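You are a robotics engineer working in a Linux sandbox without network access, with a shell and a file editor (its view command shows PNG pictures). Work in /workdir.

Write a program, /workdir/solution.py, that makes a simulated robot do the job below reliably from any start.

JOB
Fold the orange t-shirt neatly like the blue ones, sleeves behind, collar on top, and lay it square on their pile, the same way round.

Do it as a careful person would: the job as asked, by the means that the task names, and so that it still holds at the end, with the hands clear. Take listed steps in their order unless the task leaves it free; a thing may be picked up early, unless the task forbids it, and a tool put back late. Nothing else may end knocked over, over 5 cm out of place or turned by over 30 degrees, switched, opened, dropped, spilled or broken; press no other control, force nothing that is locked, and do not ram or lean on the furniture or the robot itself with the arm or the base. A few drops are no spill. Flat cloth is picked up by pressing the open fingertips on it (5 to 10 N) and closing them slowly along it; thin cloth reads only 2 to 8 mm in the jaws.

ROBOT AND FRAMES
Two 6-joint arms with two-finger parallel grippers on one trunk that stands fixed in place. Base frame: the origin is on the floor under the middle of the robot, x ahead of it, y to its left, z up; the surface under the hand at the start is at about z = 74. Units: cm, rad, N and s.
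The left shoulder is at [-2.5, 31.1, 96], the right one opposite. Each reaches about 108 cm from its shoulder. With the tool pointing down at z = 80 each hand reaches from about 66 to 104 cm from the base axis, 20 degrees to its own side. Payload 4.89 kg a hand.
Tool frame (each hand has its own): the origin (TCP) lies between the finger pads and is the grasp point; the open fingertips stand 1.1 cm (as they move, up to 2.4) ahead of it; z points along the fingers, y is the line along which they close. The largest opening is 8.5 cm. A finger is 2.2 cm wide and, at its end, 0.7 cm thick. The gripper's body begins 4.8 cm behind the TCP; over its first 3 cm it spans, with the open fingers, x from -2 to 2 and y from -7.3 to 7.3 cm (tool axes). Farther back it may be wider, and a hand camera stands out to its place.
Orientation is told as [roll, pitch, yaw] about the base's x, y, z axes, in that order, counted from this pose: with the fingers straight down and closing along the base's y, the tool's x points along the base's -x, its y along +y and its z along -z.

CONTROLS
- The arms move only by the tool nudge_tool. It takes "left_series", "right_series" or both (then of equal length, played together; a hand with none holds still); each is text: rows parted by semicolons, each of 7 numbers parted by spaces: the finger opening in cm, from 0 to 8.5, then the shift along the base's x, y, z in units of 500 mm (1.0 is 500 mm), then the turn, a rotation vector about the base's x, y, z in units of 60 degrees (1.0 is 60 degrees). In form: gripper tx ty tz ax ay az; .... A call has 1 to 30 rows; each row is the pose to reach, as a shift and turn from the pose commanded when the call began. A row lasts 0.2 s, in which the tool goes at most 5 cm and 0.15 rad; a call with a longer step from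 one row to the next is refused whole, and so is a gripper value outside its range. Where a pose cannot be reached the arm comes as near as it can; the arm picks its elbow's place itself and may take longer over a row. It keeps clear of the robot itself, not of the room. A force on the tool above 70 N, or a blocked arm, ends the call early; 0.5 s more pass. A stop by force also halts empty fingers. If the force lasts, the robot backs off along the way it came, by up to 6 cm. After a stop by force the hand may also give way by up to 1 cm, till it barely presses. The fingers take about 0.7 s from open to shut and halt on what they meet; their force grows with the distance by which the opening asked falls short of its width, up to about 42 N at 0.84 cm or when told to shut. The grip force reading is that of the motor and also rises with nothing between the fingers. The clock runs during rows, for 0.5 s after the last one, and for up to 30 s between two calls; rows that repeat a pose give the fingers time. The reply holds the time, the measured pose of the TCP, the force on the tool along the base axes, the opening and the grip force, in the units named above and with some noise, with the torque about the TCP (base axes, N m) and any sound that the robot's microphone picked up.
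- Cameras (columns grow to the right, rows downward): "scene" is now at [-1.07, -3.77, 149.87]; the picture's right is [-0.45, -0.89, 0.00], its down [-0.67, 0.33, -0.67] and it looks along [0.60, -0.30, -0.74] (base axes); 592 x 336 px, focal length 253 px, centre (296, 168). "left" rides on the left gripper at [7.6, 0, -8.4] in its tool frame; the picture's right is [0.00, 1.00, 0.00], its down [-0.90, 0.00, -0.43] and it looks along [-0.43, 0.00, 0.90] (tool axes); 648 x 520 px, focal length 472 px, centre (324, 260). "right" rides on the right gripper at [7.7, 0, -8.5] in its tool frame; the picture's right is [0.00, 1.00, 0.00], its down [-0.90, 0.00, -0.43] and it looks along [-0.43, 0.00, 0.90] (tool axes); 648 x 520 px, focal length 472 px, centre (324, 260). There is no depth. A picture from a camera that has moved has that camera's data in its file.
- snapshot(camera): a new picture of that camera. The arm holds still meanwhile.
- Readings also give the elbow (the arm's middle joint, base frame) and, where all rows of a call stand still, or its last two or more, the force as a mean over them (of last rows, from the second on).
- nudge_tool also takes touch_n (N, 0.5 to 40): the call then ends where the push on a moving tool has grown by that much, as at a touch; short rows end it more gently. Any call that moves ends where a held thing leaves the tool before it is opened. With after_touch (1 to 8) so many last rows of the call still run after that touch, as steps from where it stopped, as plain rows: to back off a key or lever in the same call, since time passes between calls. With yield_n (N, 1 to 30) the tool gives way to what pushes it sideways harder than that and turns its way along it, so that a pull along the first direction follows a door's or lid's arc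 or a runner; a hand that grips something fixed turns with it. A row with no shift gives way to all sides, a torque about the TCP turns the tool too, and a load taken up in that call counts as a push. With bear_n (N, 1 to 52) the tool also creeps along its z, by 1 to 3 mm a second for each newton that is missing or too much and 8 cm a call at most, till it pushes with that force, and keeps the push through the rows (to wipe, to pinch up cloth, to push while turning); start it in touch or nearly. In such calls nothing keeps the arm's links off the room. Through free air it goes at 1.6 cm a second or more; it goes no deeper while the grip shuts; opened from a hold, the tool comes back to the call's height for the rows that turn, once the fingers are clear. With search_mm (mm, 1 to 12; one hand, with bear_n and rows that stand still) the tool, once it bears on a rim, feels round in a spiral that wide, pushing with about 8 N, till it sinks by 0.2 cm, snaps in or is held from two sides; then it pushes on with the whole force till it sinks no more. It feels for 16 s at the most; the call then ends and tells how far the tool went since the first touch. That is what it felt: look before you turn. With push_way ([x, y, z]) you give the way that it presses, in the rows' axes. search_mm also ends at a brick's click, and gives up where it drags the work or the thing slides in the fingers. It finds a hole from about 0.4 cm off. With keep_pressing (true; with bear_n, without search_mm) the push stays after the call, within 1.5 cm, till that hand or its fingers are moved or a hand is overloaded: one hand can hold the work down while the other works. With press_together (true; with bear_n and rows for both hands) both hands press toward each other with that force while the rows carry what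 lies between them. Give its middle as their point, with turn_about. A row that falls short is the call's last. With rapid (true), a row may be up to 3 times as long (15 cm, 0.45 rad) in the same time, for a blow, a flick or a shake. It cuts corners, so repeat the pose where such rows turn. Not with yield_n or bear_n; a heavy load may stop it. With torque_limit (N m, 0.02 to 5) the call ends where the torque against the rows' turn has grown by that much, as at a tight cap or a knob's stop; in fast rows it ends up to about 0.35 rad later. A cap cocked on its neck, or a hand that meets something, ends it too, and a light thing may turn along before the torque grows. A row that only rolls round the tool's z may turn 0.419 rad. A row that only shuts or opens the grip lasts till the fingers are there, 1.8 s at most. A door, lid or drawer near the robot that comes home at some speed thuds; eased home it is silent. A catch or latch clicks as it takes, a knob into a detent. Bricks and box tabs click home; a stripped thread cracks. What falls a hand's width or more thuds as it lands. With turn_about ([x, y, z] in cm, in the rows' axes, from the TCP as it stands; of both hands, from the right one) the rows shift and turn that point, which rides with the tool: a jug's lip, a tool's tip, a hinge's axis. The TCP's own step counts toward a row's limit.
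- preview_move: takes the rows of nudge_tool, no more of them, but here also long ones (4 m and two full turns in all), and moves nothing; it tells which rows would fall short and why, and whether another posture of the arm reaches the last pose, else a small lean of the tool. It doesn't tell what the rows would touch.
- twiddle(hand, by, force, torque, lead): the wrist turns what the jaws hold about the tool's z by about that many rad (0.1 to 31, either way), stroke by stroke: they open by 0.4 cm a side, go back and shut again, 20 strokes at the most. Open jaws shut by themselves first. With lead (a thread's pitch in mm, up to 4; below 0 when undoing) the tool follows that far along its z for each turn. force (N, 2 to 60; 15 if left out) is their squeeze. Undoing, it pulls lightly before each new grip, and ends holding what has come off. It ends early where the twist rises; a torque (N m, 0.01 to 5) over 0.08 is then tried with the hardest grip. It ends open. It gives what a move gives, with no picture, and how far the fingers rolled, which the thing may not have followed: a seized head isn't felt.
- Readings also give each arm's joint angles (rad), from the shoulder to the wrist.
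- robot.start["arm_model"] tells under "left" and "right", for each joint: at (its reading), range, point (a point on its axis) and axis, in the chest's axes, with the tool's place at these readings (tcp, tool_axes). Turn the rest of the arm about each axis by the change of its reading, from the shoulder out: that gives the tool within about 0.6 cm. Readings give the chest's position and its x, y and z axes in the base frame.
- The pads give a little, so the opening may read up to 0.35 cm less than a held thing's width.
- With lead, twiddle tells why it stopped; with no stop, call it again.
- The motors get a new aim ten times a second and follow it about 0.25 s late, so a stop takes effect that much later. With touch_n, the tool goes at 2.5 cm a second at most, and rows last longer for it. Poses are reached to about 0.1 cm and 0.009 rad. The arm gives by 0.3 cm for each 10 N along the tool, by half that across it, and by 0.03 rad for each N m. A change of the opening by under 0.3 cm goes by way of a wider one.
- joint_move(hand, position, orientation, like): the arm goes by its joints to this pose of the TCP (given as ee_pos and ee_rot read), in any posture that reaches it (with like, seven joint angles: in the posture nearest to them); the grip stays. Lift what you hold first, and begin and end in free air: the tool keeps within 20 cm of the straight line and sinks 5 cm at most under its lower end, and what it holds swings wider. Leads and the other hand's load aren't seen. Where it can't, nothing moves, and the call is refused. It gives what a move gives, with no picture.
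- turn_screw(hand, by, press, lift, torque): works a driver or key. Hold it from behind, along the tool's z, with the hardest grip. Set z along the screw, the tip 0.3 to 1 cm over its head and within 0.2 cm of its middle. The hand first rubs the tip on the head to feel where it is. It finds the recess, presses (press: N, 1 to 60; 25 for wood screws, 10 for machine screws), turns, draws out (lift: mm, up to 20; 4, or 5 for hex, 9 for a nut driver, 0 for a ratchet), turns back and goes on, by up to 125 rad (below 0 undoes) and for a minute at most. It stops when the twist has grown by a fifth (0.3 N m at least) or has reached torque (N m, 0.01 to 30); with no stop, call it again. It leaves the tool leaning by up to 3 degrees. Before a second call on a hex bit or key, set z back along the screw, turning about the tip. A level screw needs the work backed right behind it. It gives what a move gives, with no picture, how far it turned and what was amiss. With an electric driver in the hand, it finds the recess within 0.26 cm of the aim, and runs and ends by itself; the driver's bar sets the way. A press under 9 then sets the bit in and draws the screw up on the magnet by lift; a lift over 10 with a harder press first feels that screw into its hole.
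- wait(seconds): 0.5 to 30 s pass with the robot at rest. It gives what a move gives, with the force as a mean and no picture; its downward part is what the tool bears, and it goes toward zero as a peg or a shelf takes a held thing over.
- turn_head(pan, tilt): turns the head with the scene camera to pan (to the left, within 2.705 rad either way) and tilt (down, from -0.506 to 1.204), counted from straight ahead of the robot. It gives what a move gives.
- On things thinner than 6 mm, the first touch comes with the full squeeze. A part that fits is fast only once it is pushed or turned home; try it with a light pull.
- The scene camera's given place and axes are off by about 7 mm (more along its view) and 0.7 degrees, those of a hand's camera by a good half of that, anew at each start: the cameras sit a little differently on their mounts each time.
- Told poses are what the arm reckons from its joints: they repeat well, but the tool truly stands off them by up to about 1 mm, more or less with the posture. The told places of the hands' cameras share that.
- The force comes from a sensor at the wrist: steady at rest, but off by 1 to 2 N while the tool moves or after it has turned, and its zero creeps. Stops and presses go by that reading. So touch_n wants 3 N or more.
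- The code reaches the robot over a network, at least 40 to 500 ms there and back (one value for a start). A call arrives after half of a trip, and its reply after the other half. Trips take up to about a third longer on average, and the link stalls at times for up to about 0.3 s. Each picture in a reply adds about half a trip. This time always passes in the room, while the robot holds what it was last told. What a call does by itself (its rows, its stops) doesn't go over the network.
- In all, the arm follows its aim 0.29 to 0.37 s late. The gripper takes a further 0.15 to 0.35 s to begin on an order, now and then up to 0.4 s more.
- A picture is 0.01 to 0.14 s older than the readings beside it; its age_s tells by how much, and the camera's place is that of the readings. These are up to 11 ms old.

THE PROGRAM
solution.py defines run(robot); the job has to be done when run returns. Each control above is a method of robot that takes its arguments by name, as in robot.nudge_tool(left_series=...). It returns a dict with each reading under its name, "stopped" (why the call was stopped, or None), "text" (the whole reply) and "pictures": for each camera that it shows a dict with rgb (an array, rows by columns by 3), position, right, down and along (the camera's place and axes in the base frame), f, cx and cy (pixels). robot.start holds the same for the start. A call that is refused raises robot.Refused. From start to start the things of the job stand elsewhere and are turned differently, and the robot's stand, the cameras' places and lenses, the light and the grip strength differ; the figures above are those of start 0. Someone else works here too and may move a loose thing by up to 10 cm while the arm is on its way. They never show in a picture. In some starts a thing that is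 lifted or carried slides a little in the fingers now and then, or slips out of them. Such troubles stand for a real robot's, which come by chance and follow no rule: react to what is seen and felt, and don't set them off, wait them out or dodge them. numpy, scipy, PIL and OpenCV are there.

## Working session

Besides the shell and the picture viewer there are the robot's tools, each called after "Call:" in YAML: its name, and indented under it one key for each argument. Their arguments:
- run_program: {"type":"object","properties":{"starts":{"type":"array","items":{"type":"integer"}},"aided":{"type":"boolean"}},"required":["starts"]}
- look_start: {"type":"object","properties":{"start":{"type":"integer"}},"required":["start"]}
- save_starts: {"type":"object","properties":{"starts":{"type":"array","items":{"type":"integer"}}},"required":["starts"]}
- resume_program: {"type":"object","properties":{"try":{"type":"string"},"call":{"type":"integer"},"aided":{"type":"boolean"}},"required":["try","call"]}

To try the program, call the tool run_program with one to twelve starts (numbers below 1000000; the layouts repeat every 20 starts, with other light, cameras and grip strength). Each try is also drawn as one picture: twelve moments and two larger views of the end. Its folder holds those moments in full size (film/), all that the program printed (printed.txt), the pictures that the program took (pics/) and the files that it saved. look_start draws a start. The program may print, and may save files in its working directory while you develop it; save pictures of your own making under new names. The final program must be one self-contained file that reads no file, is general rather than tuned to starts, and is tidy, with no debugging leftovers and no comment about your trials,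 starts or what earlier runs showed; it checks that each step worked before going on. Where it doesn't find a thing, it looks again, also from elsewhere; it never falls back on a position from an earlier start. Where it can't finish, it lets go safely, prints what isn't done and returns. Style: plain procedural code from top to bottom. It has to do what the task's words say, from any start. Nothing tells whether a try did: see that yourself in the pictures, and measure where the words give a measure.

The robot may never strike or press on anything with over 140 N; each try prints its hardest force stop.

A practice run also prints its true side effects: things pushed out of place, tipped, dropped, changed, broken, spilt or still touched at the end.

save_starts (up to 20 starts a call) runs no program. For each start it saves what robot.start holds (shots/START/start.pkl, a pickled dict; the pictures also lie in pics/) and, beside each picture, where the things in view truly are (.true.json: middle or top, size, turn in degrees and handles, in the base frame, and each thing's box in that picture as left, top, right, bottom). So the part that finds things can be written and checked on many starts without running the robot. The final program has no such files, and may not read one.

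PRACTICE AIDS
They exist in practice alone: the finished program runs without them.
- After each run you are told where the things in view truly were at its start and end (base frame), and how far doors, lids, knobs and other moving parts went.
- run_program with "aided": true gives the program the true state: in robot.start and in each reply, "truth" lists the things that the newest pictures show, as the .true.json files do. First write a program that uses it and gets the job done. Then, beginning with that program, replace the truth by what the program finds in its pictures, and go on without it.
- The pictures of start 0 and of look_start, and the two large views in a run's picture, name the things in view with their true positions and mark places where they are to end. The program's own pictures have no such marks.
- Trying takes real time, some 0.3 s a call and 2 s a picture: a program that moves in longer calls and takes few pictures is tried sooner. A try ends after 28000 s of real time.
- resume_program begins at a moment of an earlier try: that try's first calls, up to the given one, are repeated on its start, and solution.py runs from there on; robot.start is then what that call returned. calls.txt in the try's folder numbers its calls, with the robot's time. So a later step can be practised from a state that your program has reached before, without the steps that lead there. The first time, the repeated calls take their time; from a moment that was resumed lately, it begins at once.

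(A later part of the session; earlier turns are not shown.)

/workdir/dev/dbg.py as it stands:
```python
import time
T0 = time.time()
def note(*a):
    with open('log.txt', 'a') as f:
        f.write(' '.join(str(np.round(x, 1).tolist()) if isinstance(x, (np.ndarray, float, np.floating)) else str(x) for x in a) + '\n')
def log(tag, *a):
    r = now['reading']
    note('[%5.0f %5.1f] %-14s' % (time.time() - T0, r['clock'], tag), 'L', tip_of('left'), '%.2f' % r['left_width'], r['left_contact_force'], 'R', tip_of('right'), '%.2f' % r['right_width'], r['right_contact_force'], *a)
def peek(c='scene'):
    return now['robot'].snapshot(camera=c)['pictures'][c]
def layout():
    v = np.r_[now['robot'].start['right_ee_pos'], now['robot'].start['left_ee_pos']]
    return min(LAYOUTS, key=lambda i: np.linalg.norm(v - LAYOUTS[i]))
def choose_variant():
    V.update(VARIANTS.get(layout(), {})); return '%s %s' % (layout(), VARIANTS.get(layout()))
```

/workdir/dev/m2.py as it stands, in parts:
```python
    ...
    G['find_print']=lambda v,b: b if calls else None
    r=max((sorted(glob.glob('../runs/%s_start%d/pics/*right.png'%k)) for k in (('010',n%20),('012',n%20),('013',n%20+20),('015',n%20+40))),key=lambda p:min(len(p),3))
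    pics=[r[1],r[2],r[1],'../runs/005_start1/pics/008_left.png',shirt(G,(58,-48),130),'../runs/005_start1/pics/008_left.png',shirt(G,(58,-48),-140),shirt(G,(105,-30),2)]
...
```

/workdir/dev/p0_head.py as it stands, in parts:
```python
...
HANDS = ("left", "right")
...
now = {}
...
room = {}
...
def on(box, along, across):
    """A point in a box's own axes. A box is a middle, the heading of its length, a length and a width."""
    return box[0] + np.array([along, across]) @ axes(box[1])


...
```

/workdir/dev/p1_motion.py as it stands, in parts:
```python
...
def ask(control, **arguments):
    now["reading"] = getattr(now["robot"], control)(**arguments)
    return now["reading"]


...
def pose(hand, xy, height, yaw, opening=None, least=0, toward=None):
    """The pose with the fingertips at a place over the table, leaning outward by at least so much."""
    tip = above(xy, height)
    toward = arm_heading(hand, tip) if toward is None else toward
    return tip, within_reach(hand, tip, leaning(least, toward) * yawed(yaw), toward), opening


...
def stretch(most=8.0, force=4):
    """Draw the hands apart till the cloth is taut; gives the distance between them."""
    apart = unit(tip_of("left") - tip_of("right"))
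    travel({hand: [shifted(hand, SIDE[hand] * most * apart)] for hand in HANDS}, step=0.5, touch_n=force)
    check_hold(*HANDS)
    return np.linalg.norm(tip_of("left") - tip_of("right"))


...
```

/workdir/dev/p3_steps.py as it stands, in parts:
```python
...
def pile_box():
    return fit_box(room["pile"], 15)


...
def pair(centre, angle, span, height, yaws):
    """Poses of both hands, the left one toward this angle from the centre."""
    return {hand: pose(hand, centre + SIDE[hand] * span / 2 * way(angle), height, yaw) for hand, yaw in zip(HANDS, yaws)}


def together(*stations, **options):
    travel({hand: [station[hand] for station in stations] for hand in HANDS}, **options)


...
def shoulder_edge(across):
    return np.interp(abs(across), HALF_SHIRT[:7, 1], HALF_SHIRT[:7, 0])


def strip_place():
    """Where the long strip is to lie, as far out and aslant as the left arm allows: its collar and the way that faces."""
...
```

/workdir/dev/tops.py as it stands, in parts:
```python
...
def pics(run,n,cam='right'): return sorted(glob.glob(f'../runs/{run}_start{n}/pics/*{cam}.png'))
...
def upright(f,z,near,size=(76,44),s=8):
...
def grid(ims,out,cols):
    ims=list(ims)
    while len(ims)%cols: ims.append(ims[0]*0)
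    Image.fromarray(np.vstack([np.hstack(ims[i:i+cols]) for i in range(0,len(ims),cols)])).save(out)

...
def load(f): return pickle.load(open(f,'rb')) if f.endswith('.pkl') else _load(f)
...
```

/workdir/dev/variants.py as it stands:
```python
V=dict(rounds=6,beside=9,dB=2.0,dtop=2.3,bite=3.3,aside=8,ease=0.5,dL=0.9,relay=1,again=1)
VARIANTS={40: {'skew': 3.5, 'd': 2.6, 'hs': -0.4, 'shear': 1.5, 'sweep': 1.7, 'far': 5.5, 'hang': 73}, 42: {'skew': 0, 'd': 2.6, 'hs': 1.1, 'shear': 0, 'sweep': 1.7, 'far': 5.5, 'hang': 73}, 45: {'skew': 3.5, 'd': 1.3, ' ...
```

View /tmp/a.png

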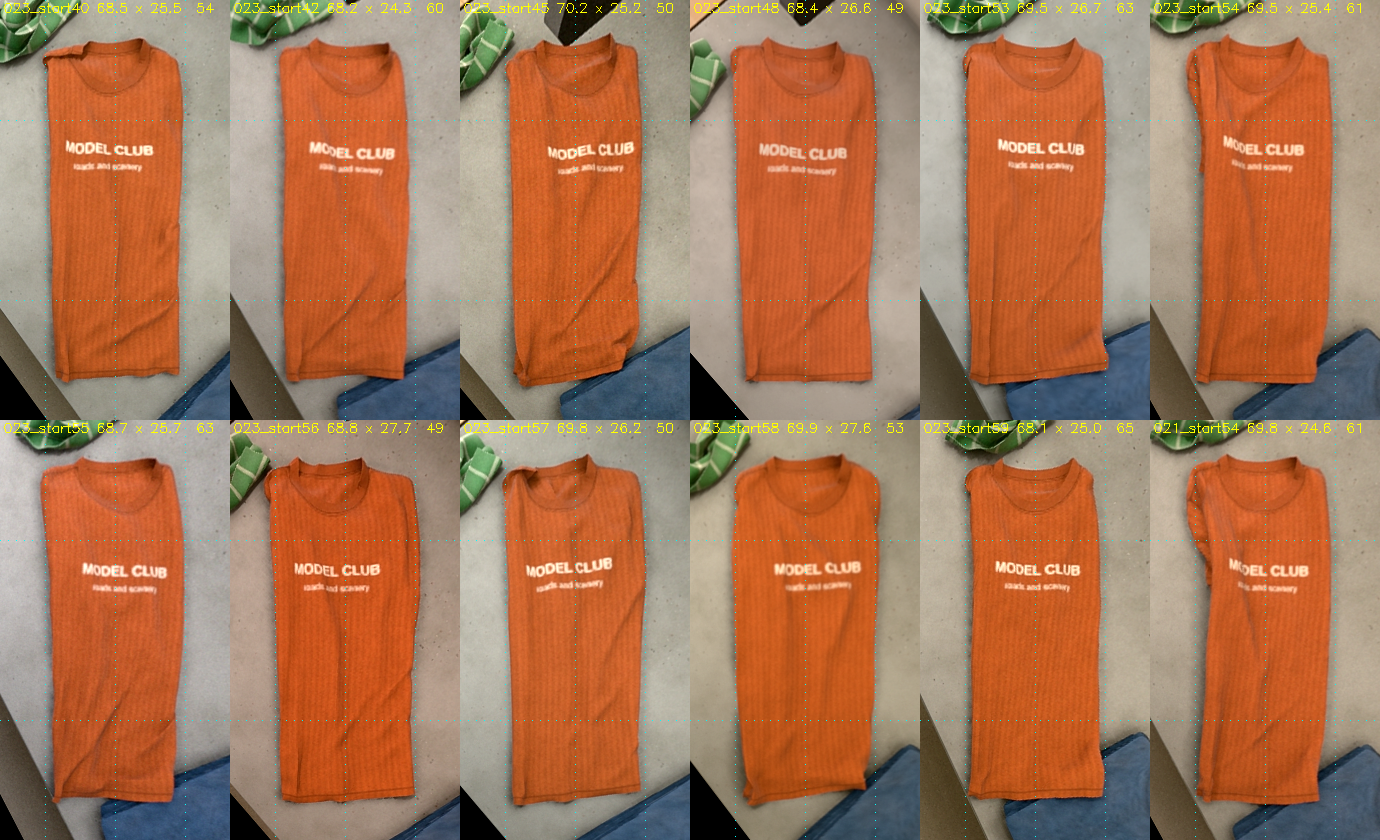

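View /tmp/b.png

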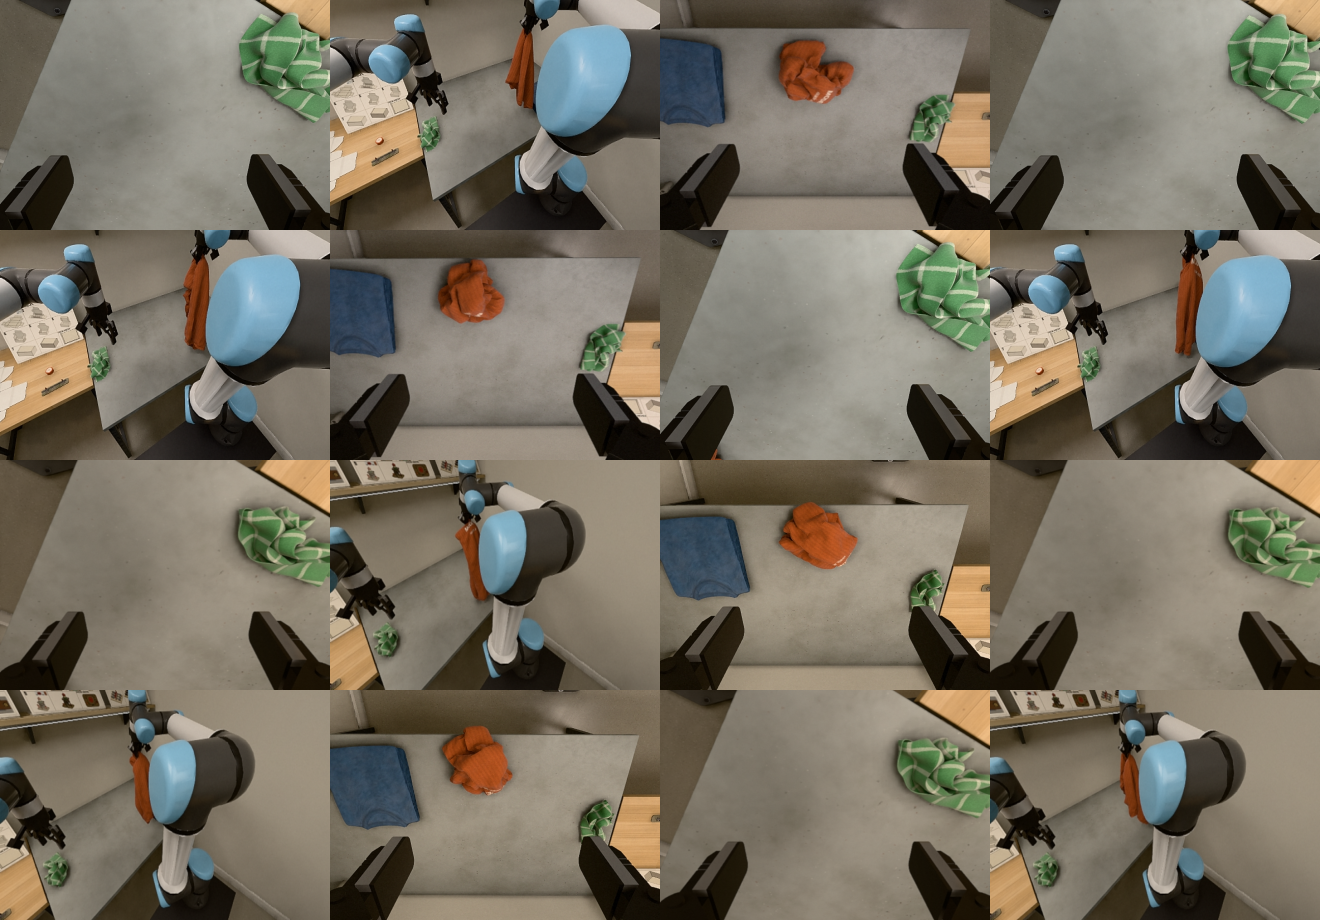

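```bash
cd /workdir/dev; grep -nE "13[0-6]\.[0-9]" ../runs/023_start52/calls.txt | cut -c1-260 | head; grep -A9 "^clock" ../runs/023_start52/log.txt | cut -c1-220 | tail -8; grep "trouble" ../runs/023_start52/log.txt | head -1; ls ../runs/023_start52/pics | grep png | tr '\n' ' '; python3 - <<'E'
from tops import *
ims=[]
R=lambda f: cv2.resize(np.array(Image.open(f).convert('RGB')),(480,300),interpolation=cv2.INTER_AREA)
for n in (54,59):
    S=pics('023',n,'scene'); ims+=[R(S[3]),R(S[4]),R(pics('023',n)[5])]
ims.append(R(pics('023',52,'scene')[5]))
F=sorted(glob.glob('../runs/023_start54/film/*'))+sorted(glob.glob('../runs/021_start54/film/*')); print([f[-22:] for f in F])
ims+=[R(F[3]),R([f for f in F if '021_' in f][3])]
grid(ims,'/tmp/b.png',3)
E
```

```text
47:47 132.1 s nudge_tool
48:48 133.1 s nudge_tool
49:49 133.2 s snapshot
50:50 135.0 s nudge_tool
51:51 136.5 s nudge_tool
  File "solution.py", line 1013, in attempt
    box, border = fold_in_half(box, border)
                  ~~~~~~~~~~~~^^^^^^^^^^^^^
  File "solution.py", line 764, in fold_in_half
    pinch({hand: (spots[hand], angle, angle - 90) for hand in HANDS}, opening=6, surface=0.4, even=True)
    ~~~~~^^^^^^^^^^^^^^^^^^^^^^^^^^^^^^^^^^^^^^^^^^^^^^^^^^^^^^^^^^^^^^^^^^^^^^^^^^^^^^^^^^^^^^^^^^^^^^^
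  File "solution.py", line 224, in pinch
    travel({hand: poses[2:] for hand, poses in ways.items()})
[ 2377 133.1] trouble        L [51.3, -36.0, 79.5] 6.00 [0.3, 0.8, -0.5] R [67.5, -46.4, 76.0] 6.04 [-0.2, 4.8, 0.3]
000_left.png 000_right.png 000_scene.png 002_right.png 005_right.png 007_right.png 016_left.png 030_right.png 039_scene.png 041_scene.png 043_scene.png 046_scene.png 048_right.png 062_right.png 067_scene.png 072_right.png 085_right.png 093_left.png 094_scene.png 103_right.png 111_left.png 122_right.png 129_left.png 139_right.png 146_left.png 147_scene.png 156_right.png 157_scene.png ['start54/film/00_0s.png', 'tart54/film/01_29s.png', 'tart54/film/02_61s.png', 'tart54/film/03_83s.png', 'tart54/film/04_93s.png', 'art54/film/05_117s.png', 'art54/film/06_156s.png', 'art54/film/07_199s.png', 'art54/film/08_251s.png', 'art54/film/09_313s.png', 'art54/film/10_416s.png', 'art54/film/11_465s.png', 'start54/film/00_0s.png', 'tart54/film/01_29s.png', 'tart54/film/02_47s.png', 'tart54/film/03_70s.png', 'art54/film/04_102s.png', 'art54/film/05_133s.png', 'art54/film/06_163s.png', 'art54/film/07_204s.png', 'art54/film/08_259s.png', 'art54/film/09_325s.png', 'art54/film/10_386s.png', 'art54/film/11_448s.png']
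```

View /tmp/b.png

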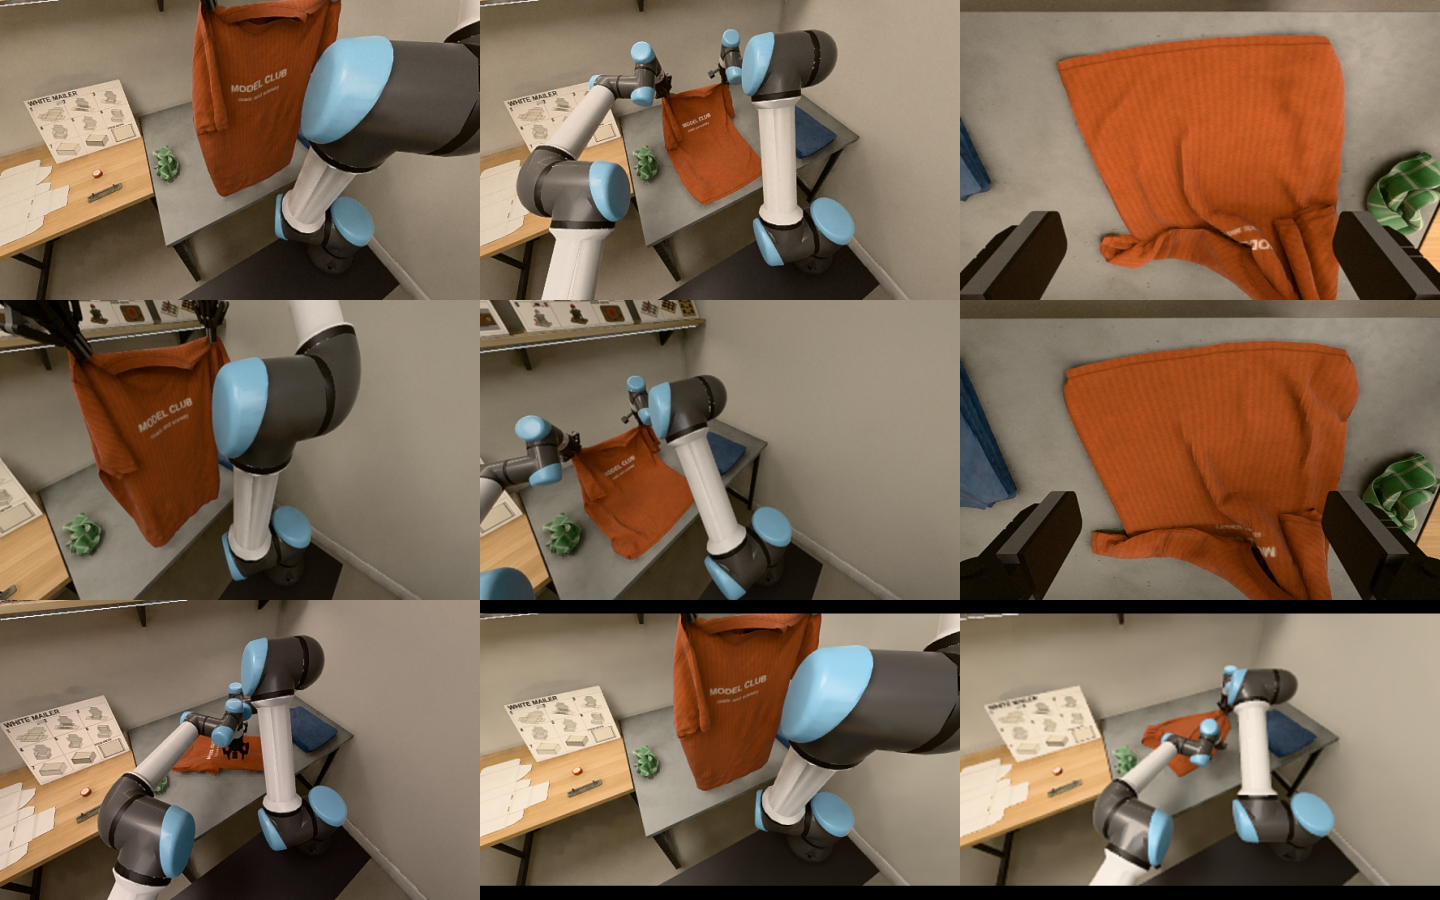

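```bash
cd /workdir/dev; python3 - <<'E'
from tops import *
import re
R=lambda f: cv2.putText(cv2.resize(np.array(Image.open(f).convert('RGB')),(480,300),interpolation=cv2.INTER_AREA),f[8:],(5,25),0,.5,(255,255,0))
F=['../runs/021_start54/film/04_102s.png','../runs/023_start54/film/05_117s.png']
for d in sorted(glob.glob('../runs/02[13]_start*')):
    L=open(d+'/log.txt').read(); m=re.search(r'([\d.]+)\] span',L)
    if not m or d.endswith('54'): continue
    for f in sorted(glob.glob(d+'/film/*')):
        dt=int(re.search(r'_(\d+)s',f[-12:])[1])-float(m[1])
        if -6<dt<7: F.append(f); print(f,round(dt,1))
grid([R(f) for f in F[:12]],'/tmp/b.png',3)
E
for r in 021 023; do grep -E "span|tried" ../runs/${r}_start54/log.txt; done; grep -c . ../runs/023_start52/log.txt; grep -h "tried" ../runs/023_*/log.txt | cut -c1-75; cat k1.py
```

```text
../runs/021_start45/film/06_105s.png -2.9
../runs/021_start46/film/04_105s.png -0.1
../runs/021_start50/film/04_101s.png 3.7
../runs/021_start51/film/06_101s.png 3.9
../runs/021_start55/film/06_104s.png 4.2
../runs/023_start42/film/05_116s.png 4.0
../runs/023_start52/film/05_108s.png -3.2
../runs/023_start53/film/05_118s.png -2.7
../runs/023_start56/film/05_114s.png -2.6
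../runs/023_start57/film/05_123s.png -2.5
../runs/023_start59/film/05_118s.png 4.2
[ 1025  72.3] tried          L [61.3, -44.1, 76.7] 0.21 [0.0, 0.3, -0.5] R [85.0, -64.5, 77.3] 0.44 [0.2, 0.4, -0.3]
[ 1398 105.4] span           L [65.9, -3.2, 126.0] 0.21 [-0.9, -2.9, -0.7] R [35.1, -60.9, 125.7] 0.36 [1.0, 1.6, -0.3] 6.3
[ 1337  75.5] tried          L [60.7, -44.4, 76.8] 0.29 [-0.3, -0.6, 0.2] R [83.7, -65.7, 77.3] 0.29 [-0.3, 0.5, -0.5]
[ 2376 120.2] span           L [65.8, -3.5, 126.0] 0.29 [-1.7, -2.6, -0.6] R [35.2, -60.6, 125.7] 0.36 [1.3, 2.5, -0.5] 5.7
69
[ 1645  69.4] tried          L [58.5, -39.0, 77.5] 0.36 [0.4, -0.2, -0.6] R
[ 1367  69.3] tried          L [59.0, -43.7, 77.4] 0.24 [0.0, -0.3, -0.8] R
[ 1736  74.0] tried          L [55.5, -28.9, 77.3] 0.25 [0.5, -0.4, -0.2] R
[ 1101  66.0] tried          L [44.3, -36.4, 77.3] 0.26 [0.4, 0.5, 0.2] R [
[ 1150  68.8] tried          L [53.0, -43.6, 77.6] 0.20 [0.8, 0.1, -0.4] R 
[ 1570  74.5] tried          L [65.4, -32.3, 77.3] 0.28 [-0.1, -1.2, -0.4] 
[ 1337  75.5] tried          L [60.7, -44.4, 76.8] 0.29 [-0.3, -0.6, 0.2] R
[ 1317  69.7] tried          L [57.1, -45.3, 77.2] 0.24 [0.0, -0.2, 0.0] R 
[ 1426  71.8] tried          L [54.9, -32.9, 77.3] 0.31 [0.6, -0.3, -0.2] R
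[ 1695  78.8] tried          L [49.4, -36.6, 77.2] 0.27 [0.3, 0.2, 0.0] R [
[ 1578  68.0] tried          L [51.2, -41.3, 76.9] 0.24 [-0.3, -0.7, -0.5] 
[ 1430  69.0] tried          L [64.0, -37.0, 77.4] 0.37 [0.3, 0.4, -0.4] R 

def prev(poses):
    t = {h + '_series': series(pose_of(h), [(p[0], p[1], 4.0) for p in ps]) for h, ps in poses.items()}
    try:
        return now['robot'].preview_move(**t)['text']
    except now['robot'].Refused as e:
        return 'REFUSED ' + str(e)

def run(robot):
    begin(robot)
    travel({'left': [pose('left', (60, -20), 30, -30)], 'right': [pose('right', (72, -45), 30, -30)]})
    for least in (0, 45):
      for h in (2, 20):
        for y in (-30, -36, -42, -48, -54, -60):
            for x in (52, 46, 40, 34):
                p = np.array([x, y])
                note('L', least, h, x, y, prev({'left': [pose('left', p, h, -30, least=least)], 'right': [pose('right', p + 23 * way(-30), h, -30)]}).replace('\n', ' | '))
    for h in (2, 26, 53):
      for y in (-40, -48, -56):
        for x in (40, 35, 30, 25):
            note('R', h, x, y, prev({'right': [pose('right', (x, y), h, -30)]}).replace('\n', ' | '))
    for h in (14, 26):
      for r in (100, 104, 107, 110):
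        p = np.array([6, 42]) + r * way(-38)
        note('F', h, r, prev({'left': [pose('left', p, h, -30)]}).replace('\n', ' | '))
```

View /tmp/b.png

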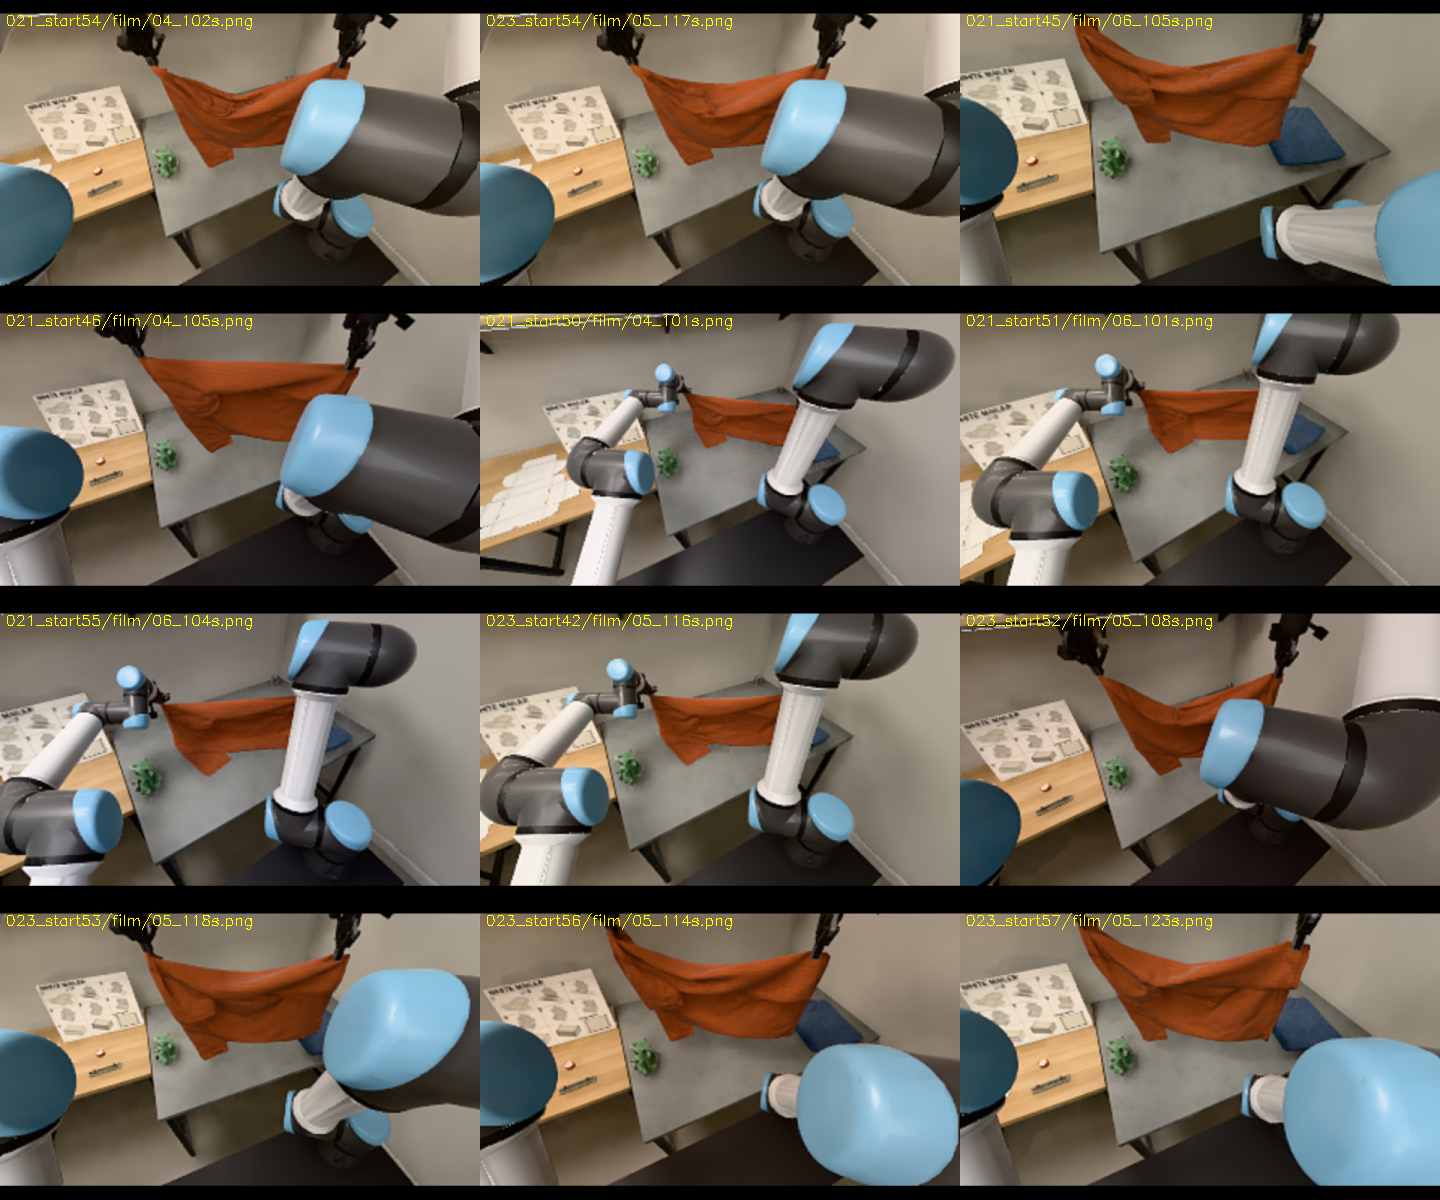

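```bash
cd /workdir/dev; python3 - <<'E'
from tops import *
def R(f,b):
    im=np.array(Image.open(f).convert('RGB')); h,w=im.shape[:2]; im=im[int(b[1]*h):int(b[3]*h),int(b[0]*w):int(b[2]*w)]
    return cv2.putText(cv2.resize(np.uint8((im*1.45).clip(0,255)),(400,330),interpolation=cv2.INTER_CUBIC),f[8:],(5,25),0,.5,(0,0,255))
F=['021_start54/film/04_102s.png','023_start54/film/05_117s.png','023_start52/film/05_108s.png','023_start53/film/05_118s.png']
ims=[R('../runs/'+f,(.25,.1,.7,.6)) for f in F]
for n in (54,52,55,53): ims.append(R(pics('023',n,'scene')[3],(.2,0,.7,.7)))
for n in (54,52,55,53): ims.append(R(pics('023',n,'scene')[4],(.3,.15,.6,.6)))
ims+=[upright(pics('023',n)[6],1.0,52,(74,40),10)[:330] for n in (54,52,55,53)]
grid(ims,'/tmp/b.png',4)
E
```

```text
(no output)
```

View /tmp/b.png

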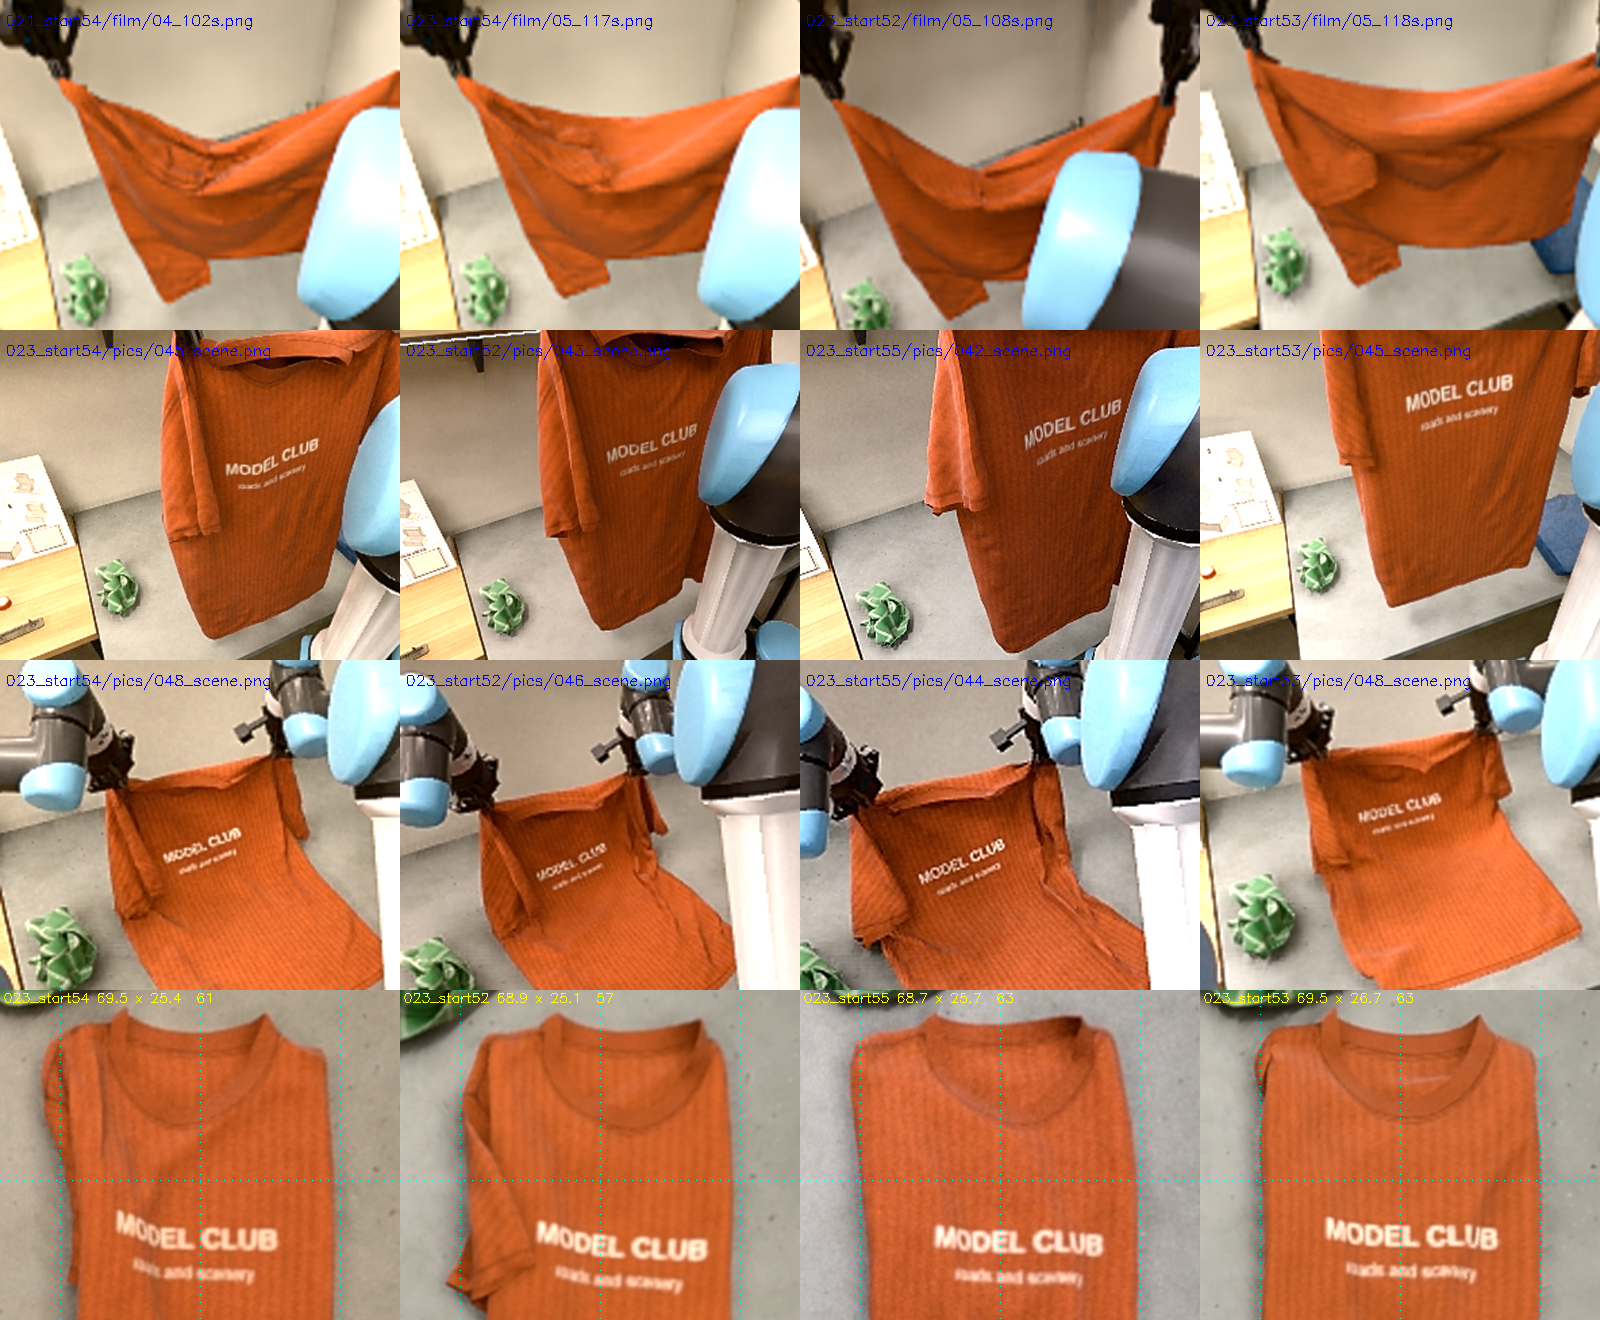

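```bash
cd /workdir/dev; python3 - <<'E'
from tops import *
ims=[]
for run,N in (('020',[42,45,47,49,53,56]),('020',[40,44,46,48,51,55]),('023',[52,54,55,53,45,56]),('022',[100,101,102,109,110,111])):
    for n in N:
        im=np.array(Image.open(pics(run,n)[5]).convert('RGB'))[::-1,::-1][:490,20:600]
        ims.append(cv2.putText(cv2.resize(np.uint8((im*1.35).clip(0,255)),(280,236),interpolation=cv2.INTER_AREA),f'{run} {n}',(5,230),0,.5,(0,0,255)))
grid(ims,'/tmp/b.png',6)
E
```

```text
(no output)
```

View /tmp/b.png

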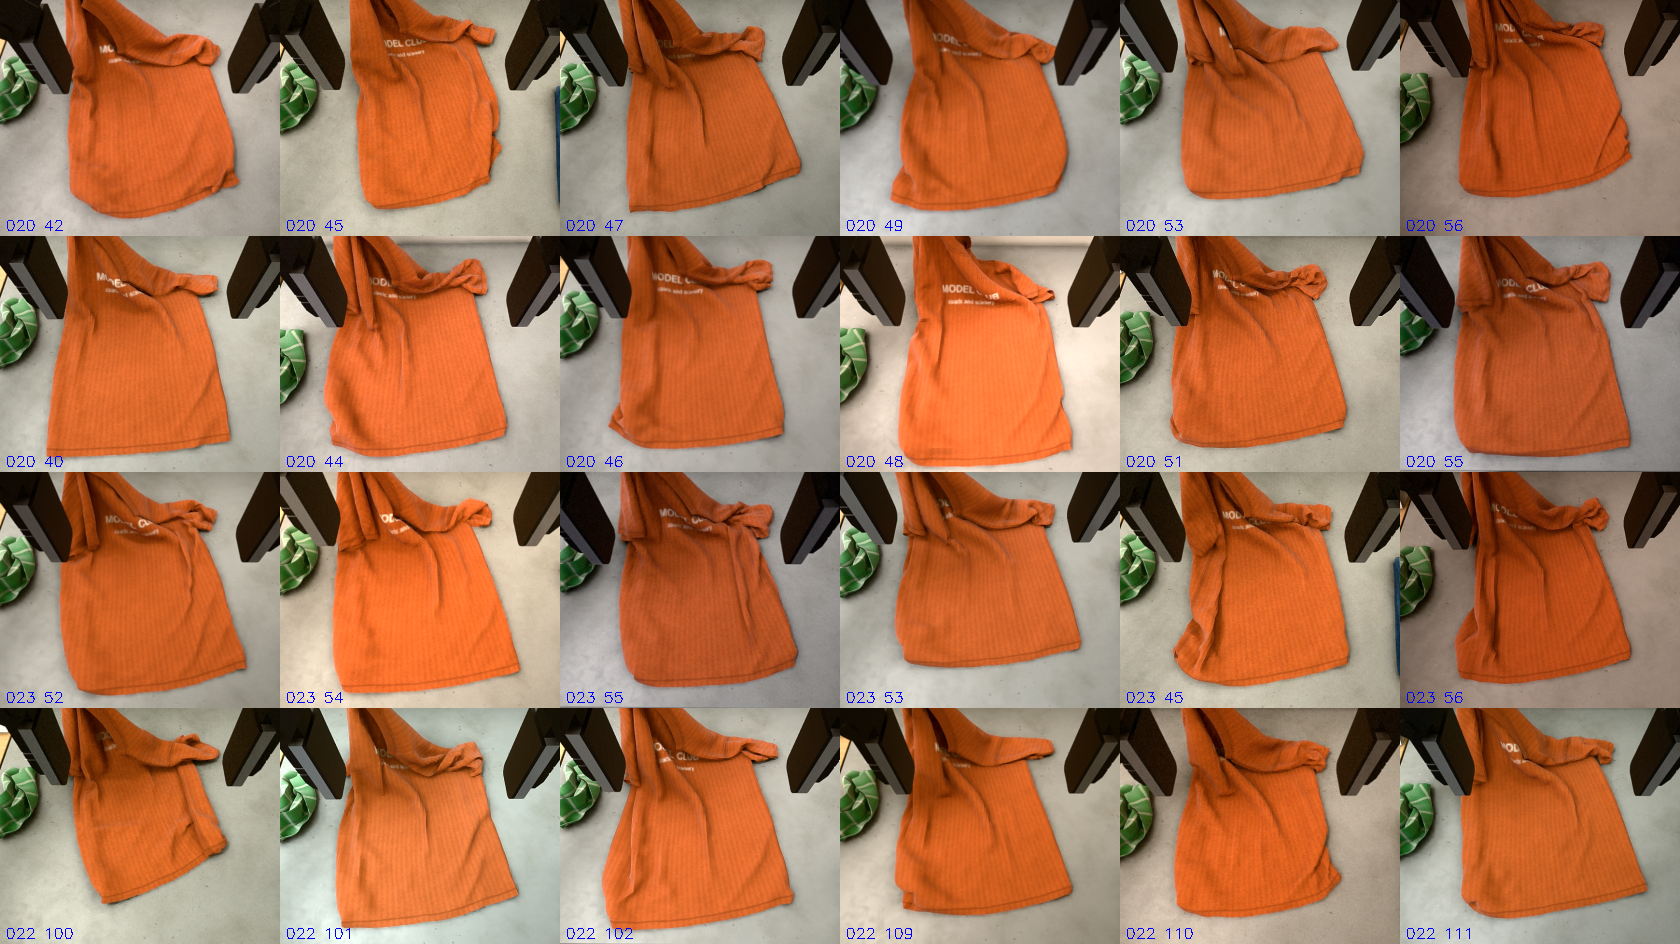

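```bash
cd /workdir/dev; for r in 023_start52 023_start54 021_start54; do t=$(grep -B1 "\] span" ../runs/$r/log.txt | head -1 | sed -E 's/^\[ *[0-9]+ +([0-9.]+)\].*/\1/'); echo $r $t $(grep " $t s" ../runs/$r/calls.txt); done; sed -n 18,48p ../runs/023_start52/calls.txt | tr '\n' ';'
cat > res.py <<'E'
"""res.py RUN START trialfile [k=v ...]: builds a solution that goes on from a moment of that try."""
from tops import *
exec(open('variants.py').read())
run,n=sys.argv[1],int(sys.argv[2]); V.update(VARIANTS.get(n,{})); V.update({a.split('=')[0]:eval(a.split('=')[1]) for a in sys.argv[4:]})
t=''.join(open(f).read() for f in ('p0_head.py','p1_motion.py','p2_vision.py','dbg.py'))+'V = %r\n'%V+''.join(open(f).read() for f in ('p3_steps.py','p4_pile.py'))
H={}; exec(t,H); P=pics(run,n)[1:3]; H['room']['shelf']=1e9; H['travel']=H['log']=lambda *a,**k:None; H['picture_from']=lambda c:load(P.pop(0)); H['now']['base']={'right':np.array([6,-42,96.])}; H['survey']()
R={k:(v[::3].round(1).tolist() if isinstance(v,np.ndarray) else float(v)) for k,v in H['room'].items()}
t+=open(sys.argv[3]).read()+'''
def run(robot):
    now.update(robot=robot, reading=robot.start, base={'left': np.array([6., 42, 96]), 'right': np.array([6., -42, 96])})
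    if 'left_ee_pos' not in robot.start: ask('wait', seconds=0.5)
    now['opening'] = {h: (0.0 if now['reading'][h + '_width'] < 2.5 else min(8.5, now['reading'][h + '_width'])) for h in HANDS}
    now['last attempt'] = True
    room.update({k: np.array(v) if isinstance(v, list) else v for k, v in %r.items()})
    try:
        trial()
    except Exception:
        import traceback
        print(traceback.format_exc()[-600:]); log('trouble'); peek()
'''%R
compile(t,'s','exec'); open('../solution.py','w').write(t)
E
cat > x_sl.py <<'E'

def trial():
    line = pile_box()[3] / 2 - 2; length = shoulder_edge(line) - 3
    x, y = max(room["front"] + 3, 37), room["left"] - 15
    lift = [{"left": pose("left", (x + 40, y), 38, -150, least=30), "right": pose("right", (x + 6, y - 14), 14, 10)},
            pair(np.array([x + 18, y - 13]), 40, 52, 42, (-50, 40))]
    place, angle = strip_place()
    end = on((place, angle), (length + 2.8) / 2 - 65, line + 1)
    def held_at(across, height, span):
        return pair(on((end, angle), 0, across), angle, span, height, (angle - 90, angle))
    together(lift[0]); peek(); together(lift[1]); peek()
    together(held_at(3.5, 52, length - 2))
    span = stretch(4.5, 3.5); log('span', span - length); peek()
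    for k in range(3):
        together(held_at(3.5, 52, span - 12), rest=1)
        together(held_at(3.5, 52, span - 0.7), step=14, rest=3, rapid=True)
        log('snap'); peek()
E
python3 res.py 023 52 x_sl.py
```

```text
023_start52 103.4 38 103.4 s nudge_tool
023_start54 111.9 38 111.9 s nudge_tool
021_start54 97.2 32 97.2 s nudge_tool
18 49.7 s nudge_tool;19 51.8 s nudge_tool;20 56.2 s nudge_tool;21 56.4 s snapshot;22 61.5 s nudge_tool;23 62.6 s nudge_tool;24 66.6 s nudge_tool;25 68.8 s nudge_tool;26 75.4 s nudge_tool;27 75.5 s snapshot;28 80.5 s nudge_tool;29 80.6 s snapshot;30 85.5 s nudge_tool;31 85.6 s snapshot;32 90.8 s nudge_tool;33 91.0 s snapshot;34 95.0 s nudge_tool;35 95.1 s snapshot;36 98.4 s nudge_tool;37 99.5 s nudge_tool;38 103.4 s nudge_tool;39 108.5 s nudge_tool;40 111.2 s nudge_tool;41 115.4 s nudge_tool;42 119.1 s nudge_tool;43 122.2 s nudge_tool;44 126.0 s nudge_tool;45 126.2 s snapshot;46 129.8 s nudge_tool;47 132.1 s nudge_tool;48 133.1 s nudge_tool;Traceback (most recent call last):
  File "/workdir/dev/res.py", line 6, in <module>
    H={}; exec(t,H); P=pics(run,n)[1:3]; H['room']['shelf']=1e9; H['travel']=H['log']=lambda *a,**k:None; H['picture_from']=lambda c:load(P.pop(0)); H['now']['base']={'right':np.array([6,-42,96.])}; H['survey']()
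                                                                                                                                                                                                       ~~~~~~~~~~~^^
  File "<string>", line 498, in survey
  File "<string>", line 465, in overview
  File "<string>", line 459, in parked
  File "<string>", line 150, in pose
  File "<string>", line 117, in arm_heading
KeyError: 'left'
```

```bash
cd /workdir/dev; sed -i "s/{'right':np.array(\[6,-42,96.\])}/{'right':np.array([6,-42,96.]),'left':np.array([6,42,96.])}/" res.py; python3 res.py 023 52 x_sl.py; cat > sc.py <<'E'
from tops import *
ims=[]
for d in sorted(glob.glob('../runs/*'),key=os.path.getmtime)[-int(sys.argv[1]):]:
    print(d); print(''.join(l[:170].rstrip()+'\n' for l in open(d+'/log.txt') if 'span' in l or 'snap' in l or 'trouble' in l))
    for f in sorted(glob.glob(d+'/pics/*scene.png')):
        im=np.array(Image.open(f).convert('RGB'))[:280,130:500]
        ims.append(cv2.putText(np.uint8((im*1.4).clip(0,255)),f[8:],(5,270),0,.4,(0,0,255)))
    for f in sorted(glob.glob(d+'/pics/*right.png'))[-1:]:
        if not f.endswith('000_right.png'): ims.append(upright(f,1.0,52,(74,46.25),8)[:280])
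grid(ims,'/tmp/b.png',4)
E
```

```text
(no output)
```

Call:
resume_program:
  try: "023_start52"
  call: 38

```text
start 52: the program ran to its end; ended at 123 s after 16 calls; force stops 0; side effects: work tee is still touched; picture: runs/024_start52/film.png
truly, at the start (base frame, cm): orange t-shirt middle [55.7, -36.8, 78.4], its own corners (two of the hem, then the upper outer ends) [[46.3, -35.6, 74.4], [57.1, -35.2, 74.2], [45.1, -47.7, 75.2], [50.3, -29.5, 74.1]], the middle of its top edge [65.8, -42.3, 74.4], 12% lying open; green rag middle [67.7, 2.6, 76.1], its own corners [[68.2, 8.7, 74.2], [59.5, 5.1, 74.2], [75.1, 4.7, 76.4], [77.9, 3.9, 74.1]], 24% lying open
truly, at the end (base frame, cm): orange t-shirt middle [48.7, -29.7, 109.3], its own corners (two of the hem, then the upper outer ends) [[29.7, -58.0, 113.7], [29.0, -60.6, 96.0], [57.6, -17.6, 78.5], [55.3, -11.8, 106.3]], the middle of its top edge [67.3, -5.9, 113.9], 15% lying open
```

```bash
cd /workdir/dev; python3 sc.py 1
```

```text
../runs/024_start52
[  792 113.3] span           L [65.9, -4.1, 126.0] 0.20 [-1.8, -1.3, -0.8] R [30.0, -59.5, 126.0] 0.28 [0.4, 1.1, -1.5] 6.9
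[  818 116.4] snap           L [65.7, -4.4, 126.0] 0.20 [-0.9, -1.0, -0.6] R [30.1, -59.2, 126.0] 0.28 [0.8, 0.8, -0.7]
[  840 119.5] snap           L [65.7, -4.4, 126.0] 0.20 [-1.0, -0.5, -0.3] R [30.1, -59.2, 125.9] 0.28 [0.2, 0.3, -1.1]
[  864 122.5] snap           L [65.7, -4.4, 126.0] 0.20 [-1.1, -0.6, -0.2] R [30.1, -59.3, 125.9] 0.28 [0.5, 0.7, -1.2]
```

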